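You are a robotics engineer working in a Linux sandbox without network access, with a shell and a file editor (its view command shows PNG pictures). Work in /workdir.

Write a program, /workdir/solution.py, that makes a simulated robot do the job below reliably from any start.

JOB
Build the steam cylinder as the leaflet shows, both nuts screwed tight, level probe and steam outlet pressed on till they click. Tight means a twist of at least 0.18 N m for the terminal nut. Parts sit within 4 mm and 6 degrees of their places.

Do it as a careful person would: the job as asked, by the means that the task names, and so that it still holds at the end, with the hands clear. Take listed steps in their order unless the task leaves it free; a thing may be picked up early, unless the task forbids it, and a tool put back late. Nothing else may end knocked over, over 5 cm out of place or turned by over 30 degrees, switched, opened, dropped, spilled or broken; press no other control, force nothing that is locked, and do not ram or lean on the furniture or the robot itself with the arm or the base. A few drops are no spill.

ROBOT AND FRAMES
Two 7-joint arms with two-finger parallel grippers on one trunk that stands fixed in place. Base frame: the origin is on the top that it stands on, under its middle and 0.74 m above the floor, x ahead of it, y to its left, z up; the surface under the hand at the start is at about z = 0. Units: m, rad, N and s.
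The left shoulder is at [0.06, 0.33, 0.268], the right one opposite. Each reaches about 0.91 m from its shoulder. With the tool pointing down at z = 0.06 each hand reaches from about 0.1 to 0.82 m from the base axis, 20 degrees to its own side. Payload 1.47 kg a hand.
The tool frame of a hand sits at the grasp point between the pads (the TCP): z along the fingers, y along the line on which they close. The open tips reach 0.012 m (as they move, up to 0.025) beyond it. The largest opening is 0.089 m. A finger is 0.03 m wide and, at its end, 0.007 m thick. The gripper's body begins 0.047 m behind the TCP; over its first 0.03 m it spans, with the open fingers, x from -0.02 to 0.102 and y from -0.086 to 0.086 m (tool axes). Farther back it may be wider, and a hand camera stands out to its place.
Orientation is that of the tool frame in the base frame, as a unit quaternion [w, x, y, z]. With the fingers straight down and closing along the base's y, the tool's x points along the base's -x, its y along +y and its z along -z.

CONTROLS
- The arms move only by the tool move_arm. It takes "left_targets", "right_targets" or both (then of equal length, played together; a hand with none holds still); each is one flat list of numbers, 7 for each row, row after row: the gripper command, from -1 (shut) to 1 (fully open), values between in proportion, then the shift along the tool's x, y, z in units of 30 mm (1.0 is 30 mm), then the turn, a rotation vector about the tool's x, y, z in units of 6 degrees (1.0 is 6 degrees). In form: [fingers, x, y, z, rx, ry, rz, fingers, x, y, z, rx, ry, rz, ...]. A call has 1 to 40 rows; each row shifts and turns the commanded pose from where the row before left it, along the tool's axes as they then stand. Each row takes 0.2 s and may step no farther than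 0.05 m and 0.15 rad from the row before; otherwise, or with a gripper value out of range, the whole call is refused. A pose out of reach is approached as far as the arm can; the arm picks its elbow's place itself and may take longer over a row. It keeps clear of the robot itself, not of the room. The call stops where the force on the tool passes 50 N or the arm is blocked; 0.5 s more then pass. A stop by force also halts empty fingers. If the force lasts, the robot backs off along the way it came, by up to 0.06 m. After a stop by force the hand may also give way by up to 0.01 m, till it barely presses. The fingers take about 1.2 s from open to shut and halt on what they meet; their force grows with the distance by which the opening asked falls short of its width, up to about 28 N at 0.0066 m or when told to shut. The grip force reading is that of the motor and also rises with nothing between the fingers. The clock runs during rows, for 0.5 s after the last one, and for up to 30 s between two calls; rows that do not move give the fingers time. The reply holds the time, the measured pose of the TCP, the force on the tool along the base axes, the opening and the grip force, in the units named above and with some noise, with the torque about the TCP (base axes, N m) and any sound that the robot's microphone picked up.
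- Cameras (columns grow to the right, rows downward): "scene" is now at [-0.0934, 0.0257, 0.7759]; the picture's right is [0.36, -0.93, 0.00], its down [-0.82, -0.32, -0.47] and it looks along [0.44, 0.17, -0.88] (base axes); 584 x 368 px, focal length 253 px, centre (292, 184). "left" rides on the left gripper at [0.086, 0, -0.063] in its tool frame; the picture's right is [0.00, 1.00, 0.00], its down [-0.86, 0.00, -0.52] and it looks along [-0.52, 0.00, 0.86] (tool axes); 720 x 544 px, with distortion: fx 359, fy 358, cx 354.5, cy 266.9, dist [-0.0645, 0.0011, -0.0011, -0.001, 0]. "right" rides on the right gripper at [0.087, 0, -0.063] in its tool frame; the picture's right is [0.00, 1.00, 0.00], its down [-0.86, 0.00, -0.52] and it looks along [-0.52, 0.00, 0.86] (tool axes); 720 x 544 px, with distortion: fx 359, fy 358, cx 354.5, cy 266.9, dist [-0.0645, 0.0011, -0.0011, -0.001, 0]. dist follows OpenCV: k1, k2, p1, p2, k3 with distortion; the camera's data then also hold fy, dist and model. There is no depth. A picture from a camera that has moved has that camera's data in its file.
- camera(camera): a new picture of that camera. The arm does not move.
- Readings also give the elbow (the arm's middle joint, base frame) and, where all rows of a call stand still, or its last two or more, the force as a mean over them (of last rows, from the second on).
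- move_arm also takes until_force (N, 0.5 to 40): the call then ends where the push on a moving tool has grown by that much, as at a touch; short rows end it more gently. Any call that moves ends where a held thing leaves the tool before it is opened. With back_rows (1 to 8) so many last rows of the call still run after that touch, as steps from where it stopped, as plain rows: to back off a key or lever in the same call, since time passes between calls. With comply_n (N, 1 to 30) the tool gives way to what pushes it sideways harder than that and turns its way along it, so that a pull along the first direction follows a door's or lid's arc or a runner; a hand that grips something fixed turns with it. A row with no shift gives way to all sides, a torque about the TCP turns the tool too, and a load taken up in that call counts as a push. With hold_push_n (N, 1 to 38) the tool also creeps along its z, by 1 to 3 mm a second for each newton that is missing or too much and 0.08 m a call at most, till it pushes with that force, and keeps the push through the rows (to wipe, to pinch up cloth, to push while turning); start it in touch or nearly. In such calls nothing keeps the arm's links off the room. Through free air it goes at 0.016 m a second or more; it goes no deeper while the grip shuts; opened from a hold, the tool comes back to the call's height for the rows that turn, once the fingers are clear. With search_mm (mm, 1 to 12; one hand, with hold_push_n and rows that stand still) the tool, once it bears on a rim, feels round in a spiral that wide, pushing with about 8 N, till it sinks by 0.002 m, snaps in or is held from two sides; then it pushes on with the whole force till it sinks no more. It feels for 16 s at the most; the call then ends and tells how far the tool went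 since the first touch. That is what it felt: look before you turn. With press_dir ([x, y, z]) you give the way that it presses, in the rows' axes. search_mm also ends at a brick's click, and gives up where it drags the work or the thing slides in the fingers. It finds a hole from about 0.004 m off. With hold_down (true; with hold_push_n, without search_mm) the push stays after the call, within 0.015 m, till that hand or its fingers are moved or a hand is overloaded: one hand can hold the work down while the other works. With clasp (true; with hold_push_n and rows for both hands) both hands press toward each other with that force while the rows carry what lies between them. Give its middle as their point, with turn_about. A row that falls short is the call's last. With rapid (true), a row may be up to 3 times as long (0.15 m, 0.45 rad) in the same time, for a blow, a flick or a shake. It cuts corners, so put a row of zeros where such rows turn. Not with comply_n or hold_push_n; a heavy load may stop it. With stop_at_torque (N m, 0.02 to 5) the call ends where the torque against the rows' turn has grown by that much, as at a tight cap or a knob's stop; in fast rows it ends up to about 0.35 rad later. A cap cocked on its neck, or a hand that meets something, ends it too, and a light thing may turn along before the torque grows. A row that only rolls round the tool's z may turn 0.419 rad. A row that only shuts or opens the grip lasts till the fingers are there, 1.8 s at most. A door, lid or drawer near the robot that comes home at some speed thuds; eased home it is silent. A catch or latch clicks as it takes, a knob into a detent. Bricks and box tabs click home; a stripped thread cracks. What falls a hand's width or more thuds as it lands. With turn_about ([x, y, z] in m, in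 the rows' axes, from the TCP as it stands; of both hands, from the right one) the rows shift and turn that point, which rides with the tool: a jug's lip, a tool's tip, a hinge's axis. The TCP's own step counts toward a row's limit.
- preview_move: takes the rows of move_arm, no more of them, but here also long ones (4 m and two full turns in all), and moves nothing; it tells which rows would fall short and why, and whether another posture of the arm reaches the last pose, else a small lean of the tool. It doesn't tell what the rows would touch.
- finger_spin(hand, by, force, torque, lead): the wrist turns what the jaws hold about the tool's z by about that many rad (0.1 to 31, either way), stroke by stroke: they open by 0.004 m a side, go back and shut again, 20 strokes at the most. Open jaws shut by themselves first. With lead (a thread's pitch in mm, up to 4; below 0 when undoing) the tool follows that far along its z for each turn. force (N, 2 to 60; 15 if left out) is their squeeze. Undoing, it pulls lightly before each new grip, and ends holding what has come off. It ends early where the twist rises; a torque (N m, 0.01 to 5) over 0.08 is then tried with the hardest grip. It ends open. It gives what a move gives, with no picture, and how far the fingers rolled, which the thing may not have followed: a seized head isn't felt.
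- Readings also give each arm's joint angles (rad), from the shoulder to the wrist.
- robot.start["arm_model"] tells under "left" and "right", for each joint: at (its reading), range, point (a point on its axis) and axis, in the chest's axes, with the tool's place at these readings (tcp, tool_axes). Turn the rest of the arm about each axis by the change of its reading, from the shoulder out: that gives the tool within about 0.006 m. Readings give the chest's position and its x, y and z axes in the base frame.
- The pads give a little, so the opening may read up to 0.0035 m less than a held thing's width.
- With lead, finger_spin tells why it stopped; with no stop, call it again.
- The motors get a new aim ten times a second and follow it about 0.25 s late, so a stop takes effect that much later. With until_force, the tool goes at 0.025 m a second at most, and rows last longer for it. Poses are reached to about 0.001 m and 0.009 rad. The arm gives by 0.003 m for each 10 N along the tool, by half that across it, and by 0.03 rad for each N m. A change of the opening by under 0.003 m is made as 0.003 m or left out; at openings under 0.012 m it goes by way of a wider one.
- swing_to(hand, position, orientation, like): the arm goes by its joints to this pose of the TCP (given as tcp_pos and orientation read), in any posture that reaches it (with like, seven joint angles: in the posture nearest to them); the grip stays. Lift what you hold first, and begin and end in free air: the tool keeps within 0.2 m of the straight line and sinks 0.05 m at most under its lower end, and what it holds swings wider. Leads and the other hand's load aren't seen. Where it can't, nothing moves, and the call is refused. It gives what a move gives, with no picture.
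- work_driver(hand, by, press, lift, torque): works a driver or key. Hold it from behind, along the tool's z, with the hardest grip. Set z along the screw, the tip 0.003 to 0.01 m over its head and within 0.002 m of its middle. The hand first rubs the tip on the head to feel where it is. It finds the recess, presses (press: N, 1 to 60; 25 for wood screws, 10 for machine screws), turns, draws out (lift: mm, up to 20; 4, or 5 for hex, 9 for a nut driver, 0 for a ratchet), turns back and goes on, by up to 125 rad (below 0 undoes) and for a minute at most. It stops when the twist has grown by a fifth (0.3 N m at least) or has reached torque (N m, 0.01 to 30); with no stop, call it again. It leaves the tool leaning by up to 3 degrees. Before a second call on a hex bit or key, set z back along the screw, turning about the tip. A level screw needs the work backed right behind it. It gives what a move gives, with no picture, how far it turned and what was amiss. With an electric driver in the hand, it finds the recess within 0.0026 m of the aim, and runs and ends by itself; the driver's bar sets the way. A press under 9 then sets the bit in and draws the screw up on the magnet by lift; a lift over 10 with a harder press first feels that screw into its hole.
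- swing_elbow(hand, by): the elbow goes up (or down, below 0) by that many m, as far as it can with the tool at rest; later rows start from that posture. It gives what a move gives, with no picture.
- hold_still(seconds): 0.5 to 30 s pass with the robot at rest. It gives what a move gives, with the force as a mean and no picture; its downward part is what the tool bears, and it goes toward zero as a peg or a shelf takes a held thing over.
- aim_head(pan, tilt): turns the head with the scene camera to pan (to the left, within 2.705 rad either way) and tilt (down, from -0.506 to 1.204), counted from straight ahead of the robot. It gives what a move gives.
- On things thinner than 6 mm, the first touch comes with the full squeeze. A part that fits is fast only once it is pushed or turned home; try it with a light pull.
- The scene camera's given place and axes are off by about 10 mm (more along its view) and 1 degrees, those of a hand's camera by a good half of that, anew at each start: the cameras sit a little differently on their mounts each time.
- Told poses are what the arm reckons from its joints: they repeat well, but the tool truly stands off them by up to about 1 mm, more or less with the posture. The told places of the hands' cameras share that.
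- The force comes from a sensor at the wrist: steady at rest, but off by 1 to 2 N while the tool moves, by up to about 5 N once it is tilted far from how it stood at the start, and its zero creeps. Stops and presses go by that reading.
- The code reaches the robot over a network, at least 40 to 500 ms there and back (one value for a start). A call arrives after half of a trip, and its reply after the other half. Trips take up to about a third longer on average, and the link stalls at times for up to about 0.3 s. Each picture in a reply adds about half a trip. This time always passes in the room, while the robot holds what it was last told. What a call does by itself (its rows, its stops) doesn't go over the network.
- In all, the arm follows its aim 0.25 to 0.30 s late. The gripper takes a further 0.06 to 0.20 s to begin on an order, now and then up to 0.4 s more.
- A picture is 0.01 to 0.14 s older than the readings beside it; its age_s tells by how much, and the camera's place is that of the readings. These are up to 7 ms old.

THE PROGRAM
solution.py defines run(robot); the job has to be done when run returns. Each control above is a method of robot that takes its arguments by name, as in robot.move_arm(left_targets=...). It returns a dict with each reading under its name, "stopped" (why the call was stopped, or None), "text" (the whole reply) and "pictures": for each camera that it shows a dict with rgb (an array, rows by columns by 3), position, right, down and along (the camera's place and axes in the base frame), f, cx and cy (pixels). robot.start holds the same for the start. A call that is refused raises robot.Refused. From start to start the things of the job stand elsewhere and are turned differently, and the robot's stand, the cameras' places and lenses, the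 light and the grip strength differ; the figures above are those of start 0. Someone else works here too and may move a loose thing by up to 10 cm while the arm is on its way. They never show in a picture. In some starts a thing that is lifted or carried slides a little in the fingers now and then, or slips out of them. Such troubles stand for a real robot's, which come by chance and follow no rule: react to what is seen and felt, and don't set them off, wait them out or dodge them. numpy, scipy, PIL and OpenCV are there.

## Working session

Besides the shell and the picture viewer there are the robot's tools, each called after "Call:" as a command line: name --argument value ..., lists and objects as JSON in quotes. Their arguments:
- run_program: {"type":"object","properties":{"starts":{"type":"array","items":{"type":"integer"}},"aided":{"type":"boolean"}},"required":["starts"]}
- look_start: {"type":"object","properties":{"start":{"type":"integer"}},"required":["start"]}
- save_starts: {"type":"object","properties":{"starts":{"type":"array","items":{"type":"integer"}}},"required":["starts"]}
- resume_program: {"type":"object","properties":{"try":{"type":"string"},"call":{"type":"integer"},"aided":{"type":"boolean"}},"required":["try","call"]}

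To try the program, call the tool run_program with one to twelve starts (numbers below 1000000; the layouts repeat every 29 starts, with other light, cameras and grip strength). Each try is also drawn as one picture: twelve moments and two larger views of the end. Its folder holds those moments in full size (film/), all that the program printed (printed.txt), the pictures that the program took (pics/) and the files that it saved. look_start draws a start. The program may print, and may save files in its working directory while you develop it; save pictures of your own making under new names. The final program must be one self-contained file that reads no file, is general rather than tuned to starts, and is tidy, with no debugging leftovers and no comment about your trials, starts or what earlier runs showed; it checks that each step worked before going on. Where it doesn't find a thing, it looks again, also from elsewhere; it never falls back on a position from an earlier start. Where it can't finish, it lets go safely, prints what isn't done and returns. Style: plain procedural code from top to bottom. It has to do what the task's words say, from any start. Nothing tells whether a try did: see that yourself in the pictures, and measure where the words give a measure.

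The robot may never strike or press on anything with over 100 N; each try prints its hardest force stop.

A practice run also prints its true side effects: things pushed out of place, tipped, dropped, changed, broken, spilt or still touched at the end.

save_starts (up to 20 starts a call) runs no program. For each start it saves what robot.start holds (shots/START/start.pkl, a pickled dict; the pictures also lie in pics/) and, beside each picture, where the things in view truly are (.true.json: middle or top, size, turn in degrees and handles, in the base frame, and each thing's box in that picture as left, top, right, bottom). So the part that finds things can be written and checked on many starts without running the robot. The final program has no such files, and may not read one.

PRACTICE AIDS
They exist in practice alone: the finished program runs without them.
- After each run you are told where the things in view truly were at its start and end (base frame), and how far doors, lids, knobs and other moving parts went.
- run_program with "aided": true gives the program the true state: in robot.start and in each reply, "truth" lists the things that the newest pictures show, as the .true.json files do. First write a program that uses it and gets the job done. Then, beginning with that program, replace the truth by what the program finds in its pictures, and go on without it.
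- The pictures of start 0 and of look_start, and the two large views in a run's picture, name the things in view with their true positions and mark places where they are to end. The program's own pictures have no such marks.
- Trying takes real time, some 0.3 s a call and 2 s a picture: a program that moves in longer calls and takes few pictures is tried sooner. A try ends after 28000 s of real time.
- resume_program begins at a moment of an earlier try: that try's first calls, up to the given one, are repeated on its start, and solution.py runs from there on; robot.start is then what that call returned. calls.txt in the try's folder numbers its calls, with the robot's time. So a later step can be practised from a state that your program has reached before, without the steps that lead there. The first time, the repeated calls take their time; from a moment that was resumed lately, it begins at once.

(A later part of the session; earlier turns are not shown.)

Call:
run_program --starts '[158,159,160,163,165,166,167,168,169,146,152,161]' --aided true

```text
start 158: the program ran to its end; ended at 1341 s after 752 calls; force stops 0; side effects: none; picture: runs/028_start158/film.png
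truly, at the start (base frame, m): tall strainer middle [0.481, -0.097, 0.066], turned 166.0 degrees; electrode middle [0.43, 0.018, 0.092], turned -90.0 degrees; electrode middle [0.43, -0.047, 0.092], turned -90.0 degrees; spacer bar middle [0.225, 0.18, 0.027], turned -90.0 degrees; rim gasket middle [0.27, 0.37, 0.025], turned -90.0 degrees; cylinder lid middle [0.44, 0.37, 0.024], turned -90.0 degrees; sealing washer middle [0.32, 0.02, 0.024], turned -90.0 degrees; sealing washer middle [0.32, -0.04, 0.024], turned -90.0 degrees; terminal nut middle [0.268, 0.036, 0.019], turned -143.0 degrees; terminal nut middle [0.207, -0.085, 0.019], turned 0.0 degrees; level probe middle [0.209, -0.145, 0.02], turned -57.0 degrees; steam outlet middle [0.213, -0.032, 0.027], turned 62.0 degrees; cylinder shell middle [0.355, 0.18, 0.081], turned -90.0 degrees; cylinder kit board middle [0.355, 0.18, 0.024], turned -90.0 degrees; blue work t-shirt middle [0.358, -0.358, 0.048], its own corners (two of the hem, then the upper outer ends) [[0.349, -0.265, 0.009], [0.377, -0.368, 0.006], [0.228, -0.277, 0.016], [0.417, -0.289, 0.005]], the middle of its top edge [0.326, -0.467, 0.009], 12% lying open; cylinder leaflet middle [0.639, 0.411, 0.133], turned -90.0 degrees
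truly, at the end (base frame, m): electrode middle [0.356, 0.23, 0.104], turned -91.0 degrees; electrode middle [0.355, 0.13, 0.104], turned -91.0 degrees; rim gasket middle [0.356, 0.18, 0.14], turned -127.0 degrees; cylinder lid middle [0.355, 0.18, 0.154], turned -90.0 degrees; sealing washer middle [0.355, 0.13, 0.164], turned -82.0 degrees; terminal nut middle [0.355, 0.13, 0.174], turned -125.0 degrees; terminal nut middle [0.356, 0.23, 0.174], turned 45.0 degrees; level probe middle [0.307, 0.18, 0.15], turned 106.0 degrees; steam outlet middle [0.355, 0.18, 0.173], turned 37.0 degrees; blue work t-shirt middle [0.358, -0.358, 0.048], its own corners (two of the hem, then the upper outer ends) [[0.349, -0.265, 0.009], [0.377, -0.368, 0.006], [0.228, -0.277, 0.016], [0.417, -0.289, 0.005]], the middle of its top edge [0.326, -0.467, 0.009], 12% lying open; white laundry tote middle [0.335, -0.366, 0.038], turned -180.0 degrees; red lead middle [0.381, 0.651, 0.003]; yellow lead middle [0.381, 0.698, 0.003]; green lead middle [0.381, 0.745, 0.003]; blue lead middle [0.381, 0.791, 0.003]; cylinder leaflet middle [0.639, 0.411, 0.133], turned -90.0 degrees
The steam cylinder is built.

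start 159: the program ran to its end; ended at 2270 s after 1112 calls; force stops 0; side effects: none; picture: runs/028_start159/film.png
truly, at the start (base frame, m): tall strainer middle [0.487, -0.28, 0.066], turned 124.0 degrees; electrode middle [0.43, -0.082, 0.092], turned -90.0 degrees; electrode middle [0.43, -0.147, 0.092], turned -90.0 degrees; spacer bar middle [0.225, 0.08, 0.027], turned -90.0 degrees; rim gasket middle [0.27, 0.27, 0.025], turned -90.0 degrees; cylinder lid middle [0.44, 0.27, 0.024], turned -90.0 degrees; sealing washer middle [0.32, -0.08, 0.024], turned -90.0 degrees; sealing washer middle [0.32, -0.14, 0.024], turned -90.0 degrees; terminal nut middle [0.282, -0.221, 0.019], turned -60.0 degrees; terminal nut middle [0.222, -0.022, 0.019], turned 135.0 degrees; level probe middle [0.208, -0.099, 0.02], turned -95.0 degrees; steam outlet middle [0.297, -0.29, 0.027], turned -114.0 degrees; cylinder shell middle [0.355, 0.08, 0.081], turned -90.0 degrees; cylinder kit board middle [0.355, 0.08, 0.024], turned -90.0 degrees; blue work t-shirt middle [0.358, -0.458, 0.048], its own corners (two of the hem, then the upper outer ends) [[0.349, -0.365, 0.009], [0.377, -0.468, 0.006], [0.228, -0.377, 0.016], [0.417, -0.389, 0.005]], the middle of its top edge [0.326, -0.567, 0.009], 12% lying open; white laundry tote middle [0.335, -0.466, 0.038], turned -180.0 degrees
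truly, at the end (base frame, m): electrode middle [0.355, 0.029, 0.104], turned -90.0 degrees; electrode middle [0.355, 0.129, 0.104], turned -90.0 degrees; cylinder lid middle [0.355, 0.079, 0.154], turned -89.0 degrees; sealing washer middle [0.355, 0.129, 0.164], turned -57.0 degrees; sealing washer middle [0.355, 0.029, 0.164], turned -72.0 degrees; terminal nut middle [0.355, 0.029, 0.174], turned 5.0 degrees; terminal nut middle [0.355, 0.129, 0.174], turned 166.0 degrees; level probe middle [0.307, 0.079, 0.15], turned 44.0 degrees; steam outlet middle [0.355, 0.079, 0.173], turned -142.0 degrees; blue work t-shirt middle [0.358, -0.458, 0.048], its own corners (two of the hem, then the upper outer ends) [[0.349, -0.365, 0.009], [0.377, -0.468, 0.006], [0.228, -0.377, 0.016], [0.417, -0.389, 0.005]], the middle of its top edge [0.326, -0.567, 0.009], 12% lying open; white laundry tote middle [0.335, -0.466, 0.038], turned -180.0 degrees; red lead middle [0.381, 0.551, 0.003]; yellow lead middle [0.381, 0.598, 0.003]; green lead middle [0.381, 0.645, 0.003]; blue lead middle [0.381, 0.691, 0.003]
Trying again: the right hand was stopped: stopped in row 5 (right hand): the held thing left the tool; the commanded pose is now the measured one
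Trying again: the gasket has slipped
Trying again: the left hand was stopped: stopped in row 7 (left hand): the held thing left the tool; the commanded pose is now the measured one
Trying again: the right hand was stopped: stopped in row 7 (right hand): the held thing left the tool; the commanded pose is now the measured one
Trying again: the outlet has slipped
The steam cylinder is built.

start 160: the program ran to its end; ended at 1399 s after 820 calls; force stops 0; side effects: none; picture: runs/028_start160/film.png
truly, at the start (base frame, m): tall strainer middle [0.347, -0.231, 0.066], turned 146.0 degrees; electrode middle [0.43, -0.032, 0.092], turned -90.0 degrees; electrode middle [0.43, -0.097, 0.092], turned -90.0 degrees; spacer bar middle [0.225, 0.13, 0.027], turned -90.0 degrees; rim gasket middle [0.27, 0.32, 0.025], turned -90.0 degrees; cylinder lid middle [0.44, 0.32, 0.024], turned -90.0 degrees; sealing washer middle [0.32, -0.03, 0.024], turned -90.0 degrees; sealing washer middle [0.32, -0.09, 0.024], turned -90.0 degrees; terminal nut middle [0.277, -0.068, 0.019], turned -54.0 degrees; terminal nut middle [0.208, 0.038, 0.019], turned -113.0 degrees; level probe middle [0.22, -0.068, 0.02], turned 47.0 degrees; steam outlet middle [0.179, -0.157, 0.022], turned -105.0 degrees; cylinder shell middle [0.355, 0.13, 0.081], turned -90.0 degrees; cylinder kit board middle [0.355, 0.13, 0.024], turned -90.0 degrees; cylinder leaflet middle [0.639, 0.275, 0.133], turned -90.0 degrees; blue work t-shirt middle [0.358, -0.408, 0.048], its own corners (two of the hem, then the upper outer ends) [[0.349, -0.315, 0.009], [0.377, -0.419, 0.006], [0.228, -0.328, 0.016], [0.417, -0.339, 0.005]], the middle of its top edge [0.325, -0.517, 0.009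], 12% lying open
truly, at the end (base frame, m): electrode middle [0.355, 0.08, 0.104], turned -91.0 degrees; electrode middle [0.355, 0.18, 0.104], turned -91.0 degrees; cylinder lid middle [0.356, 0.129, 0.154], turned -90.0 degrees; sealing washer middle [0.355, 0.179, 0.164], turned -65.0 degrees; sealing washer middle [0.355, 0.079, 0.164], turned -73.0 degrees; terminal nut middle [0.355, 0.08, 0.174], turned -42.0 degrees; terminal nut middle [0.355, 0.18, 0.174], turned -143.0 degrees; level probe middle [0.308, 0.129, 0.15], turned 83.0 degrees; steam outlet middle [0.356, 0.129, 0.173], turned -173.0 degrees; blue work t-shirt middle [0.358, -0.408, 0.048], its own corners (two of the hem, then the upper outer ends) [[0.349, -0.315, 0.009], [0.377, -0.419, 0.006], [0.228, -0.328, 0.016], [0.417, -0.339, 0.005]], the middle of its top edge [0.325, -0.517, 0.009], 12% lying open; white laundry tote middle [0.335, -0.416, 0.038], turned -180.0 degrees; red lead middle [0.381, 0.6, 0.003]; yellow lead middle [0.381, 0.648, 0.003]; green lead middle [0.381, 0.694, 0.003]; blue lead middle [0.381, 0.741, 0.003]
Trying again: the right hand was stopped: stopped in row 4 (right hand): the held thing left the tool; the commanded pose is now the measured one
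The steam cylinder is built.

start 163: the program ran to its end; ended at 1486 s after 883 calls; force stops 0; side effects: none; picture: runs/028_start163/film.png
truly, at the start (base frame, m): tall strainer middle [0.472, 0.064, 0.066], turned 62.0 degrees; electrode middle [0.43, 0.018, 0.092], turned -90.0 degrees; electrode middle [0.43, -0.047, 0.092], turned -90.0 degrees; spacer bar middle [0.225, 0.18, 0.027], turned -90.0 degrees; rim gasket middle [0.27, 0.37, 0.025], turned -90.0 degrees; cylinder lid middle [0.44, 0.37, 0.024], turned -90.0 degrees; sealing washer middle [0.32, 0.02, 0.024], turned -90.0 degrees; sealing washer middle [0.32, -0.04, 0.024], turned -90.0 degrees; terminal nut middle [0.338, 0.062, 0.019], turned 57.0 degrees; terminal nut middle [0.331, -0.213, 0.019], turned -43.0 degrees; level probe middle [0.188, -0.081, 0.02], turned 81.0 degrees; steam outlet middle [0.27, -0.072, 0.027], turned -80.0 degrees; cylinder shell middle [0.355, 0.18, 0.081], turned -90.0 degrees; cylinder kit board middle [0.355, 0.18, 0.024], turned -90.0 degrees; blue work t-shirt middle [0.358, -0.358, 0.048], its own corners (two of the hem, then the upper outer ends) [[0.349, -0.265, 0.009], [0.377, -0.368, 0.006], [0.228, -0.277, 0.016], [0.417, -0.289, 0.005]], the middle of its top edge [0.326, -0.467, 0.009], 12% lying open; cylinder leaflet middle [0.637, 0.395, 0.133], turned -90.0 degrees
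truly, at the end (base frame, m): electrode middle [0.354, 0.23, 0.104], turned -90.0 degrees; electrode middle [0.355, 0.13, 0.104], turned -91.0 degrees; rim gasket middle [0.355, 0.179, 0.14], turned -125.0 degrees; cylinder lid middle [0.355, 0.179, 0.154], turned -90.0 degrees; sealing washer middle [0.355, 0.13, 0.164], turned -77.0 degrees; terminal nut middle [0.355, 0.129, 0.174], turned 147.0 degrees; terminal nut middle [0.354, 0.23, 0.174], turned -43.0 degrees; level probe middle [0.307, 0.179, 0.15], turned 7.0 degrees; steam outlet middle [0.355, 0.179, 0.173], turned -107.0 degrees; blue work t-shirt middle [0.358, -0.358, 0.048], its own corners (two of the hem, then the upper outer ends) [[0.349, -0.265, 0.009], [0.377, -0.368, 0.006], [0.228, -0.277, 0.016], [0.417, -0.289, 0.005]], the middle of its top edge [0.326, -0.467, 0.009], 12% lying open; white laundry tote middle [0.335, -0.366, 0.038], turned -180.0 degrees; red lead middle [0.381, 0.651, 0.003]; yellow lead middle [0.381, 0.698, 0.003]; cylinder leaflet middle [0.637, 0.395, 0.133], turned -90.0 degrees
Trying again: the electrode cannot be brought to its place in this grip
The steam cylinder is built.

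start 165: the program ran to its end; ended at 1536 s after 838 calls; force stops 0; side effects: none; picture: runs/028_start165/film.png
truly, at the start (base frame, m): tall strainer middle [0.511, -0.108, 0.066], turned -161.0 degrees; electrode middle [0.43, 0.068, 0.092], turned -90.0 degrees; electrode middle [0.43, 0.003, 0.092], turned -90.0 degrees; spacer bar middle [0.225, 0.23, 0.027], turned -90.0 degrees; rim gasket middle [0.27, 0.42, 0.025], turned -90.0 degrees; cylinder lid middle [0.44, 0.42, 0.024], turned -90.0 degrees; sealing washer middle [0.32, 0.07, 0.024], turned -90.0 degrees; sealing washer middle [0.32, 0.01, 0.024], turned -90.0 degrees; terminal nut middle [0.325, 0.117, 0.019], turned 176.0 degrees; terminal nut middle [0.202, 0.047, 0.019], turned -13.0 degrees; level probe middle [0.305, -0.159, 0.02], turned -166.0 degrees; steam outlet middle [0.214, -0.032, 0.027], turned 95.0 degrees; cylinder shell middle [0.355, 0.23, 0.081], turned -90.0 degrees; cylinder kit board middle [0.355, 0.23, 0.024], turned -90.0 degrees; cylinder leaflet middle [0.637, 0.445, 0.133], turned -90.0 degrees; blue work t-shirt middle [0.358, -0.308, 0.048], its own corners (two of the hem, then the upper outer ends) [[0.349, -0.215, 0.009], [0.377, -0.319, 0.006], [0.228, -0.228, 0.016], [0.417, -0.239, 0.005]], the middle of its top edge [0.325, -0.417, 0.009], 12% lying open
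truly, at the end (base frame, m): electrode middle [0.355, 0.28, 0.104], turned -90.0 degrees; electrode middle [0.355, 0.18, 0.104], turned -90.0 degrees; cylinder lid middle [0.355, 0.229, 0.154], turned -90.0 degrees; sealing washer middle [0.355, 0.28, 0.164], turned -47.0 degrees; terminal nut middle [0.355, 0.28, 0.174], turned -111.0 degrees; terminal nut middle [0.355, 0.18, 0.174], turned -7.0 degrees; level probe middle [0.307, 0.23, 0.15], turned 126.0 degrees; steam outlet middle [0.355, 0.229, 0.173], turned -103.0 degrees; blue work t-shirt middle [0.358, -0.308, 0.048], its own corners (two of the hem, then the upper outer ends) [[0.349, -0.215, 0.009], [0.377, -0.319, 0.006], [0.228, -0.228, 0.016], [0.417, -0.239, 0.005]], the middle of its top edge [0.325, -0.417, 0.009], 12% lying open; red plug middle [0.224, 0.688, 0.007], turned -90.0 degrees; red plug middle [0.224, 0.712, 0.007], turned -90.0 degrees; red lead middle [0.381, 0.7, 0.003]; white laundry tote middle [0.335, -0.316, 0.038], turned -180.0 degrees; yellow plug middle [0.224, 0.735, 0.007], turned -90.0 degrees; yellow lead middle [0.381, 0.748, 0.003]; yellow plug middle [0.224, 0.759, 0.007], turned -90.0 degrees
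Trying again: the probe is no longer where it was
The steam cylinder is built.

start 166: the program ran to its end; ended at 1580 s after 886 calls; force stops 0; side effects: none; picture: runs/028_start166/film.png
truly, at the start (base frame, m): tall strainer middle [0.479, 0.154, 0.066], turned -97.0 degrees; electrode middle [0.43, 0.018, 0.092], turned -90.0 degrees; electrode middle [0.43, -0.047, 0.092], turned -90.0 degrees; spacer bar middle [0.225, 0.18, 0.027], turned -90.0 degrees; rim gasket middle [0.27, 0.37, 0.025], turned -90.0 degrees; cylinder lid middle [0.44, 0.37, 0.024], turned -90.0 degrees; sealing washer middle [0.32, 0.02, 0.024], turned -90.0 degrees; sealing washer middle [0.32, -0.04, 0.024], turned -90.0 degrees; terminal nut middle [0.275, -0.042, 0.019], turned -126.0 degrees; terminal nut middle [0.318, -0.163, 0.019], turned -4.0 degrees; level probe middle [0.207, -0.169, 0.02], turned -7.0 degrees; steam outlet middle [0.239, -0.124, 0.027], turned -176.0 degrees; cylinder shell middle [0.355, 0.18, 0.081], turned -90.0 degrees; cylinder kit board middle [0.355, 0.18, 0.024], turned -90.0 degrees; blue work t-shirt middle [0.358, -0.358, 0.048], its own corners (two of the hem, then the upper outer ends) [[0.349, -0.265, 0.009], [0.377, -0.369, 0.006], [0.228, -0.278, 0.016], [0.417, -0.289, 0.005]], the middle of its top edge [0.325, -0.467, 0.009], 12% lying open
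truly, at the end (base frame, m): electrode middle [0.355, 0.23, 0.104], turned -91.0 degrees; electrode middle [0.355, 0.13, 0.104], turned -91.0 degrees; cylinder lid middle [0.355, 0.179, 0.154], turned -90.0 degrees; sealing washer middle [0.355, 0.229, 0.164], turned -71.0 degrees; sealing washer middle [0.355, 0.129, 0.164], turned -101.0 degrees; terminal nut middle [0.355, 0.13, 0.174], turned -2.0 degrees; terminal nut middle [0.355, 0.23, 0.174], turned 16.0 degrees; level probe middle [0.307, 0.179, 0.15], turned 32.0 degrees; steam outlet middle [0.355, 0.179, 0.173], turned -110.0 degrees; blue work t-shirt middle [0.358, -0.358, 0.048], its own corners (two of the hem, then the upper outer ends) [[0.349, -0.265, 0.009], [0.377, -0.369, 0.006], [0.228, -0.278, 0.016], [0.417, -0.289, 0.005]], the middle of its top edge [0.325, -0.467, 0.009], 12% lying open; white laundry tote middle [0.335, -0.366, 0.038], turned -180.0 degrees; red lead middle [0.381, 0.65, 0.003]; yellow lead middle [0.381, 0.698, 0.003]; green lead middle [0.381, 0.744, 0.003]; blue lead middle [0.381, 0.791, 0.003]; cylinder leaflet middle [0.644, 0.402, 0.133], turned -90.0 degrees
Trying again: the left hand was stopped: stopped in row 7 (left hand): the held thing left the tool; the commanded pose is now the measured one
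The steam cylinder is built.

start 167: the program ran to its end; ended at 878 s after 553 calls; force stops 0; side effects: none; picture: runs/028_start167/film.png
truly, at the start (base frame, m): tall strainer middle [0.467, -0.099, 0.066], turned -52.0 degrees; electrode middle [0.43, 0.018, 0.092], turned -90.0 degrees; electrode middle [0.43, -0.047, 0.092], turned -90.0 degrees; spacer bar middle [0.225, 0.18, 0.027], turned -90.0 degrees; rim gasket middle [0.27, 0.37, 0.025], turned -90.0 degrees; cylinder lid middle [0.44, 0.37, 0.024], turned -90.0 degrees; sealing washer middle [0.32, 0.02, 0.024], turned -90.0 degrees; sealing washer middle [0.32, -0.04, 0.024], turned -90.0 degrees; terminal nut middle [0.223, -0.005, 0.019], turned -161.0 degrees; terminal nut middle [0.294, -0.187, 0.019], turned -113.0 degrees; level probe middle [0.186, 0.139, 0.02], turned 39.0 degrees; steam outlet middle [0.198, -0.072, 0.027], turned 116.0 degrees; cylinder shell middle [0.355, 0.18, 0.081], turned -90.0 degrees; cylinder kit board middle [0.355, 0.18, 0.024], turned -90.0 degrees; cylinder leaflet middle [0.637, 0.395, 0.133], turned -90.0 degrees; blue work t-shirt middle [0.358, -0.358, 0.048], its own corners (two of the hem, then the upper outer ends) [[0.349, -0.265, 0.009], [0.377, -0.368, 0.006], [0.228, -0.277, 0.016], [0.417, -0.289, 0.005]], the middle of its top edge [0.326, -0.467, 0.009], 12% lying open
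truly, at the end (base frame, m): tall strainer middle [0.356, 0.18, 0.078], turned 10.0 degrees; electrode middle [0.355, 0.131, 0.104], turned -90.0 degrees; electrode middle [0.355, 0.228, 0.104], turned -90.0 degrees; spacer bar middle [0.225, 0.18, 0.027], turned -90.0 degrees; rim gasket middle [0.27, 0.37, 0.025], turned -90.0 degrees; cylinder lid middle [0.44, 0.37, 0.024], turned -90.0 degrees; sealing washer middle [0.32, 0.02, 0.024], turned -90.0 degrees; sealing washer middle [0.32, -0.04, 0.024], turned -90.0 degrees; terminal nut middle [0.223, -0.005, 0.019], turned -161.0 degrees; terminal nut middle [0.294, -0.187, 0.019], turned -113.0 degrees; level probe middle [0.186, 0.139, 0.02], turned 39.0 degrees; steam outlet middle [0.198, -0.072, 0.027], turned 116.0 degrees; blue work t-shirt middle [0.358, -0.358, 0.048], its own corners (two of the hem, then the upper outer ends) [[0.349, -0.265, 0.009], [0.377, -0.368, 0.006], [0.228, -0.277, 0.016], [0.417, -0.289, 0.005]], the middle of its top edge [0.326, -0.467, 0.009], 12% lying open; white laundry tote middle [0.335, -0.366, 0.038], turned -180.0 degrees; red lead middle [0.381, 0.651, 0.003]; yellow lead middle [0.381, 0.698, 0.003]
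Trying again: no way was found to grip the bar
Trying again: no way was found to grip the bar
Trying again: no way was found to grip the bar
Trying again: no way was found to grip the bar
Trying again: no way was found to grip the bar
Trying again: no way was found to grip the bar
Trying again: no way was found to grip the bar
Stopped: no way was found to grip the bar
Not done: bar, gasket, lid, washer, washer, nut, nut, probe, outlet

start 168: the program ran to its end; ended at 1324 s after 752 calls; force stops 0; side effects: none; picture: runs/028_start168/film.png
truly, at the start (base frame, m): tall strainer middle [0.471, 0.135, 0.066], turned -47.0 degrees; electrode middle [0.43, 0.018, 0.092], turned -90.0 degrees; electrode middle [0.43, -0.047, 0.092], turned -90.0 degrees; spacer bar middle [0.225, 0.18, 0.027], turned -90.0 degrees; rim gasket middle [0.27, 0.37, 0.025], turned -90.0 degrees; cylinder lid middle [0.44, 0.37, 0.024], turned -90.0 degrees; sealing washer middle [0.32, 0.02, 0.024], turned -90.0 degrees; sealing washer middle [0.32, -0.04, 0.024], turned -90.0 degrees; terminal nut middle [0.201, -0.137, 0.019], turned -165.0 degrees; terminal nut middle [0.275, -0.085, 0.019], turned 94.0 degrees; level probe middle [0.284, -0.032, 0.02], turned 110.0 degrees; steam outlet middle [0.2, -0.052, 0.027], turned 34.0 degrees; cylinder shell middle [0.355, 0.18, 0.081], turned -90.0 degrees; cylinder kit board middle [0.355, 0.18, 0.024], turned -90.0 degrees; cylinder leaflet middle [0.639, 0.437, 0.133], turned -89.0 degrees
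truly, at the end (base frame, m): electrode middle [0.355, 0.13, 0.104], turned -90.0 degrees; electrode middle [0.355, 0.23, 0.104], turned -91.0 degrees; rim gasket middle [0.356, 0.18, 0.14], turned -131.0 degrees; cylinder lid middle [0.355, 0.18, 0.154], turned -90.0 degrees; sealing washer middle [0.355, 0.23, 0.164], turned -44.0 degrees; sealing washer middle [0.356, 0.13, 0.164], turned -83.0 degrees; terminal nut middle [0.355, 0.23, 0.174], turned -108.0 degrees; terminal nut middle [0.355, 0.13, 0.174], turned 118.0 degrees; level probe middle [0.307, 0.18, 0.151], turned 56.0 degrees; steam outlet middle [0.355, 0.18, 0.173], turned 35.0 degrees; blue work t-shirt middle [0.358, -0.358, 0.048], its own corners (two of the hem, then the upper outer ends) [[0.349, -0.265, 0.009], [0.377, -0.368, 0.006], [0.228, -0.277, 0.016], [0.417, -0.289, 0.005]], the middle of its top edge [0.326, -0.467, 0.009], 12% lying open; white laundry tote middle [0.335, -0.366, 0.038], turned -180.0 degrees; red lead middle [0.381, 0.651, 0.003]; yellow lead middle [0.381, 0.698, 0.003]; green lead middle [0.381, 0.745, 0.003]; blue lead middle [0.381, 0.791, 0.003]
The steam cylinder is built.

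start 169: the program ran to its end; ended at 1450 s after 805 calls; force stops 0; side effects: none; picture: runs/028_start169/film.png
truly, at the start (base frame, m): tall strainer middle [0.479, -0.172, 0.066], turned 28.0 degrees; electrode middle [0.43, 0.018, 0.092], turned -90.0 degrees; electrode middle [0.43, -0.047, 0.092], turned -90.0 degrees; spacer bar middle [0.225, 0.18, 0.027], turned -90.0 degrees; rim gasket middle [0.27, 0.37, 0.025], turned -90.0 degrees; cylinder lid middle [0.44, 0.37, 0.024], turned -90.0 degrees; sealing washer middle [0.32, 0.02, 0.024], turned -90.0 degrees; sealing washer middle [0.32, -0.04, 0.024], turned -90.0 degrees; terminal nut middle [0.224, -0.148, 0.019], turned -169.0 degrees; terminal nut middle [0.229, -0.059, 0.019], turned -166.0 degrees; level probe middle [0.276, -0.097, 0.02], turned -43.0 degrees; steam outlet middle [0.262, -0.216, 0.027], turned -61.0 degrees; cylinder shell middle [0.355, 0.18, 0.081], turned -90.0 degrees; cylinder kit board middle [0.355, 0.18, 0.024], turned -90.0 degrees; blue work t-shirt middle [0.358, -0.358, 0.048], its own corners (two of the hem, then the upper outer ends) [[0.349, -0.265, 0.009], [0.377, -0.368, 0.006], [0.228, -0.277, 0.016], [0.417, -0.289, 0.005]], the middle of its top edge [0.326, -0.467, 0.009], 12% lying open; white laundry tote middle [0.335, -0.366, 0.038], turned -180.0 degrees
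truly, at the end (base frame, m): electrode middle [0.356, 0.23, 0.104], turned -90.0 degrees; electrode middle [0.356, 0.13, 0.104], turned -91.0 degrees; rim gasket middle [0.357, 0.18, 0.14], turned -118.0 degrees; cylinder lid middle [0.356, 0.179, 0.154], turned -90.0 degrees; sealing washer middle [0.356, 0.23, 0.164], turned -62.0 degrees; sealing washer middle [0.356, 0.13, 0.164], turned -81.0 degrees; terminal nut middle [0.356, 0.23, 0.174], turned -115.0 degrees; terminal nut middle [0.356, 0.13, 0.174], turned -129.0 degrees; level probe middle [0.308, 0.179, 0.151], turned 6.0 degrees; steam outlet middle [0.356, 0.179, 0.173], turned -106.0 degrees; blue work t-shirt middle [0.358, -0.358, 0.048], its own corners (two of the hem, then the upper outer ends) [[0.349, -0.265, 0.009], [0.377, -0.368, 0.006], [0.228, -0.277, 0.016], [0.417, -0.289, 0.005]], the middle of its top edge [0.326, -0.467, 0.009], 12% lying open; white laundry tote middle [0.335, -0.366, 0.038], turned -180.0 degrees; red lead middle [0.381, 0.651, 0.003]; yellow lead middle [0.381, 0.698, 0.003]; green lead middle [0.381, 0.745, 0.003]; blue lead middle [0.381, 0.791, 0.003]
Trying again: the electrode cannot be brought to its place in this grip
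The steam cylinder is built.

start 146: the program ran to its end; ended at 1604 s after 876 calls; force stops 1, the hardest at 50 N; side effects: none; picture: runs/028_start146/film.png
truly, at the start (base frame, m): tall strainer middle [0.459, 0.012, 0.066], turned 2.0 degrees; electrode middle [0.43, -0.032, 0.092], turned -90.0 degrees; electrode middle [0.43, -0.097, 0.092], turned -90.0 degrees; spacer bar middle [0.225, 0.13, 0.027], turned -90.0 degrees; rim gasket middle [0.27, 0.32, 0.025], turned -90.0 degrees; cylinder lid middle [0.44, 0.32, 0.024], turned -90.0 degrees; sealing washer middle [0.32, -0.03, 0.024], turned -90.0 degrees; sealing washer middle [0.32, -0.09, 0.024], turned -90.0 degrees; terminal nut middle [0.286, -0.208, 0.019], turned -99.0 degrees; terminal nut middle [0.174, 0.098, 0.013], turned 75.0 degrees; level probe middle [0.291, -0.264, 0.02], turned 64.0 degrees; steam outlet middle [0.195, -0.13, 0.027], turned -143.0 degrees; cylinder shell middle [0.355, 0.13, 0.081], turned -90.0 degrees; cylinder kit board middle [0.355, 0.13, 0.024], turned -90.0 degrees; cylinder leaflet middle [0.637, 0.345, 0.133], turned -90.0 degrees
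truly, at the end (base frame, m): electrode middle [0.356, 0.18, 0.104], turned -90.0 degrees; electrode middle [0.355, 0.08, 0.104], turned -91.0 degrees; rim gasket middle [0.356, 0.131, 0.14], turned -95.0 degrees; cylinder lid middle [0.355, 0.13, 0.154], turned -90.0 degrees; sealing washer middle [0.355, 0.08, 0.164], turned -65.0 degrees; sealing washer middle [0.356, 0.18, 0.164], turned -70.0 degrees; terminal nut middle [0.356, 0.18, 0.174], turned -69.0 degrees; terminal nut middle [0.355, 0.08, 0.174], turned 81.0 degrees; level probe middle [0.307, 0.13, 0.151], turned 73.0 degrees; steam outlet middle [0.355, 0.13, 0.173], turned -75.0 degrees; blue work t-shirt middle [0.358, -0.408, 0.048], its own corners (two of the hem, then the upper outer ends) [[0.349, -0.315, 0.009], [0.377, -0.418, 0.006], [0.228, -0.327, 0.016], [0.417, -0.339, 0.005]], the middle of its top edge [0.326, -0.517, 0.009], 12% lying open; white laundry tote middle [0.335, -0.416, 0.038], turned -180.0 degrees; red plug middle [0.224, 0.588, 0.007], turned -90.0 degrees; red lead middle [0.381, 0.601, 0.003]; yellow lead middle [0.381, 0.648, 0.003]; green lead middle [0.381, 0.695, 0.003]
Trying again: the left hand was stopped: stopped in row 1 (left hand): the force on the tool passed its limit at 50 N (the readings are from after the stop); the commanded pose is now the measured one
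The steam cylinder is built.

start 152: the program ran to its end; ended at 1483 s after 795 calls; force stops 0; side effects: none; picture: runs/028_start152/film.png
truly, at the start (base frame, m): tall strainer middle [0.581, 0.075, 0.015], turned -89.0 degrees; electrode middle [0.43, 0.018, 0.092], turned -90.0 degrees; electrode middle [0.43, -0.047, 0.092], turned -90.0 degrees; spacer bar middle [0.225, 0.18, 0.027], turned -90.0 degrees; rim gasket middle [0.27, 0.37, 0.025], turned -90.0 degrees; cylinder lid middle [0.44, 0.37, 0.024], turned -90.0 degrees; sealing washer middle [0.32, 0.02, 0.024], turned -90.0 degrees; sealing washer middle [0.32, -0.04, 0.024], turned -90.0 degrees; terminal nut middle [0.222, -0.161, 0.019], turned -97.0 degrees; terminal nut middle [0.283, -0.173, 0.019], turned -112.0 degrees; level probe middle [0.337, -0.078, 0.02], turned -61.0 degrees; steam outlet middle [0.225, 0.017, 0.027], turned -81.0 degrees; cylinder shell middle [0.355, 0.18, 0.081], turned -90.0 degrees; cylinder kit board middle [0.355, 0.18, 0.024], turned -90.0 degrees; cylinder leaflet middle [0.641, 0.367, 0.133], turned -91.0 degrees; blue work t-shirt middle [0.358, -0.358, 0.048], its own corners (two of the hem, then the upper outer ends) [[0.349, -0.265, 0.009], [0.377, -0.368, 0.006], [0.228, -0.277, 0.016], [0.417, -0.289, 0.005]], the middle of its top edge [0.326, -0.467, 0.009], 12% lying open
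truly, at the end (base frame, m): electrode middle [0.355, 0.13, 0.104], turned -91.0 degrees; electrode middle [0.355, 0.23, 0.104], turned -91.0 degrees; rim gasket middle [0.356, 0.18, 0.14], turned -123.0 degrees; cylinder lid middle [0.355, 0.18, 0.154], turned -90.0 degrees; sealing washer middle [0.355, 0.23, 0.164], turned -45.0 degrees; sealing washer middle [0.355, 0.13, 0.164], turned -84.0 degrees; terminal nut middle [0.354, 0.13, 0.174], turned -61.0 degrees; terminal nut middle [0.355, 0.23, 0.174], turned -75.0 degrees; level probe middle [0.307, 0.18, 0.151], turned 115.0 degrees; steam outlet middle [0.355, 0.18, 0.173], turned 36.0 degrees; blue work t-shirt middle [0.358, -0.358, 0.048], its own corners (two of the hem, then the upper outer ends) [[0.349, -0.265, 0.009], [0.377, -0.368, 0.006], [0.228, -0.277, 0.016], [0.417, -0.289, 0.005]], the middle of its top edge [0.326, -0.467, 0.009], 12% lying open; white laundry tote middle [0.335, -0.366, 0.038], turned -180.0 degrees; red lead middle [0.381, 0.651, 0.003]; yellow lead middle [0.381, 0.698, 0.003]; green lead middle [0.381, 0.745, 0.003]; blue lead middle [0.381, 0.791, 0.003]
The steam cylinder is built.

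start 161: the program ran to its end; ended at 1758 s after 925 calls; force stops 0; side effects: none; picture: runs/028_start161/film.png
truly, at the start (base frame, m): tall strainer middle [0.465, -0.207, 0.066], turned 148.0 degrees; electrode middle [0.43, -0.032, 0.092], turned -90.0 degrees; electrode middle [0.43, -0.097, 0.092], turned -90.0 degrees; spacer bar middle [0.225, 0.13, 0.027], turned -90.0 degrees; rim gasket middle [0.27, 0.32, 0.025], turned -90.0 degrees; cylinder lid middle [0.44, 0.32, 0.024], turned -90.0 degrees; sealing washer middle [0.32, -0.03, 0.024], turned -90.0 degrees; sealing washer middle [0.32, -0.09, 0.024], turned -90.0 degrees; terminal nut middle [0.293, 0.019, 0.019], turned -169.0 degrees; terminal nut middle [0.296, -0.222, 0.019], turned 105.0 degrees; level probe middle [0.181, -0.085, 0.014], turned -125.0 degrees; steam outlet middle [0.118, -0.053, 0.015], turned 81.0 degrees; cylinder shell middle [0.355, 0.13, 0.081], turned -90.0 degrees; cylinder kit board middle [0.355, 0.13, 0.024], turned -90.0 degrees; blue work t-shirt middle [0.358, -0.408, 0.048], its own corners (two of the hem, then the upper outer ends) [[0.349, -0.315, 0.009], [0.377, -0.419, 0.006], [0.228, -0.328, 0.016], [0.417, -0.339, 0.005]], the middle of its top edge [0.325, -0.517, 0.009], 12% lying open; white laundry tote middle [0.335, -0.416, 0.038], turned -180.0 degrees
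truly, at the end (base frame, m): electrode middle [0.356, 0.18, 0.104], turned -91.0 degrees; electrode middle [0.355, 0.08, 0.104], turned -91.0 degrees; rim gasket middle [0.356, 0.13, 0.14], turned -101.0 degrees; cylinder lid middle [0.356, 0.129, 0.154], turned -90.0 degrees; sealing washer middle [0.356, 0.18, 0.164], turned -55.0 degrees; sealing washer middle [0.355, 0.08, 0.164], turned -87.0 degrees; terminal nut middle [0.355, 0.08, 0.174], turned -22.0 degrees; terminal nut middle [0.356, 0.18, 0.174], turned 142.0 degrees; level probe middle [0.308, 0.129, 0.15], turned -111.0 degrees; steam outlet middle [0.356, 0.129, 0.173], turned -58.0 degrees; blue work t-shirt middle [0.358, -0.408, 0.048], its own corners (two of the hem, then the upper outer ends) [[0.349, -0.315, 0.009], [0.377, -0.419, 0.006], [0.228, -0.328, 0.016], [0.417, -0.339, 0.005]], the middle of its top edge [0.325, -0.517, 0.009], 12% lying open; white laundry tote middle [0.335, -0.416, 0.038], turned -180.0 degrees; red lead middle [0.381, 0.6, 0.003]; yellow lead middle [0.381, 0.648, 0.003]; green lead middle [0.381, 0.694, 0.003]; blue lead middle [0.381, 0.741, 0.003]
Trying again: no way was found to grip the washer
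Trying again: no way was found to grip the washer
The steam cylinder is built.
```

```bash
cd /workdir && ls && wc -l src/*.py
```

```text
__pycache__
a.txt
allmock.sh
b.txt
build.py
cal.pkl
calL0.npy
dev.py
dev2.py
devinj.py
devk.py
e1.py
e2.py
e3.py
e4.py
e5.py
e6.py
ed.py
final.py
gs.py
loader.py
loader_inj.py
m1.pkl
m1.py
m2.pkl
m2.py
meas.py
mock.py
mont.py
o.png
odd.pkl
off.py
pics
reg.pkl
reg.py
runs
shots
solution.py
src
src_021
src_023
src_026
src_027
src_028
st.pkl
st30.pkl
st33.pkl
st36.pkl
st39.pkl
st40.pkl
st44.pkl
st45.pkl
st54.pkl
start0
t1.py
t10.py
t11.py
t12.py
t13.py
t14.py
t2.py
t20.py
t21.out
t21.py
t22.py
t23.py
t24.py
t25.py
t26.py
t27.py
t28.py
t29.py
t3.py
t30.py
t31.py
t32.py
t33.py
t34.py
t35.py
t36.py
t37.py
t38.py
t39.py
t4.py
t40.py
t41.py
t42.py
t43.py
t44.py
t5.py
t6.py
t7.py
t8.py
t8h.py
t9.py
t_ik.py
tab.py
v
   96 src/a_head.py
  154 src/b_motion.py
  107 src/c_solids.py
   83 src/d_kit.py
  158 src/e_vision.py
  231 src/f_find.py
  227 src/g_plan.py
  246 src/h_move.py
   90 src/i_handle.py
  225 src/j_build.py
 1617 total
```

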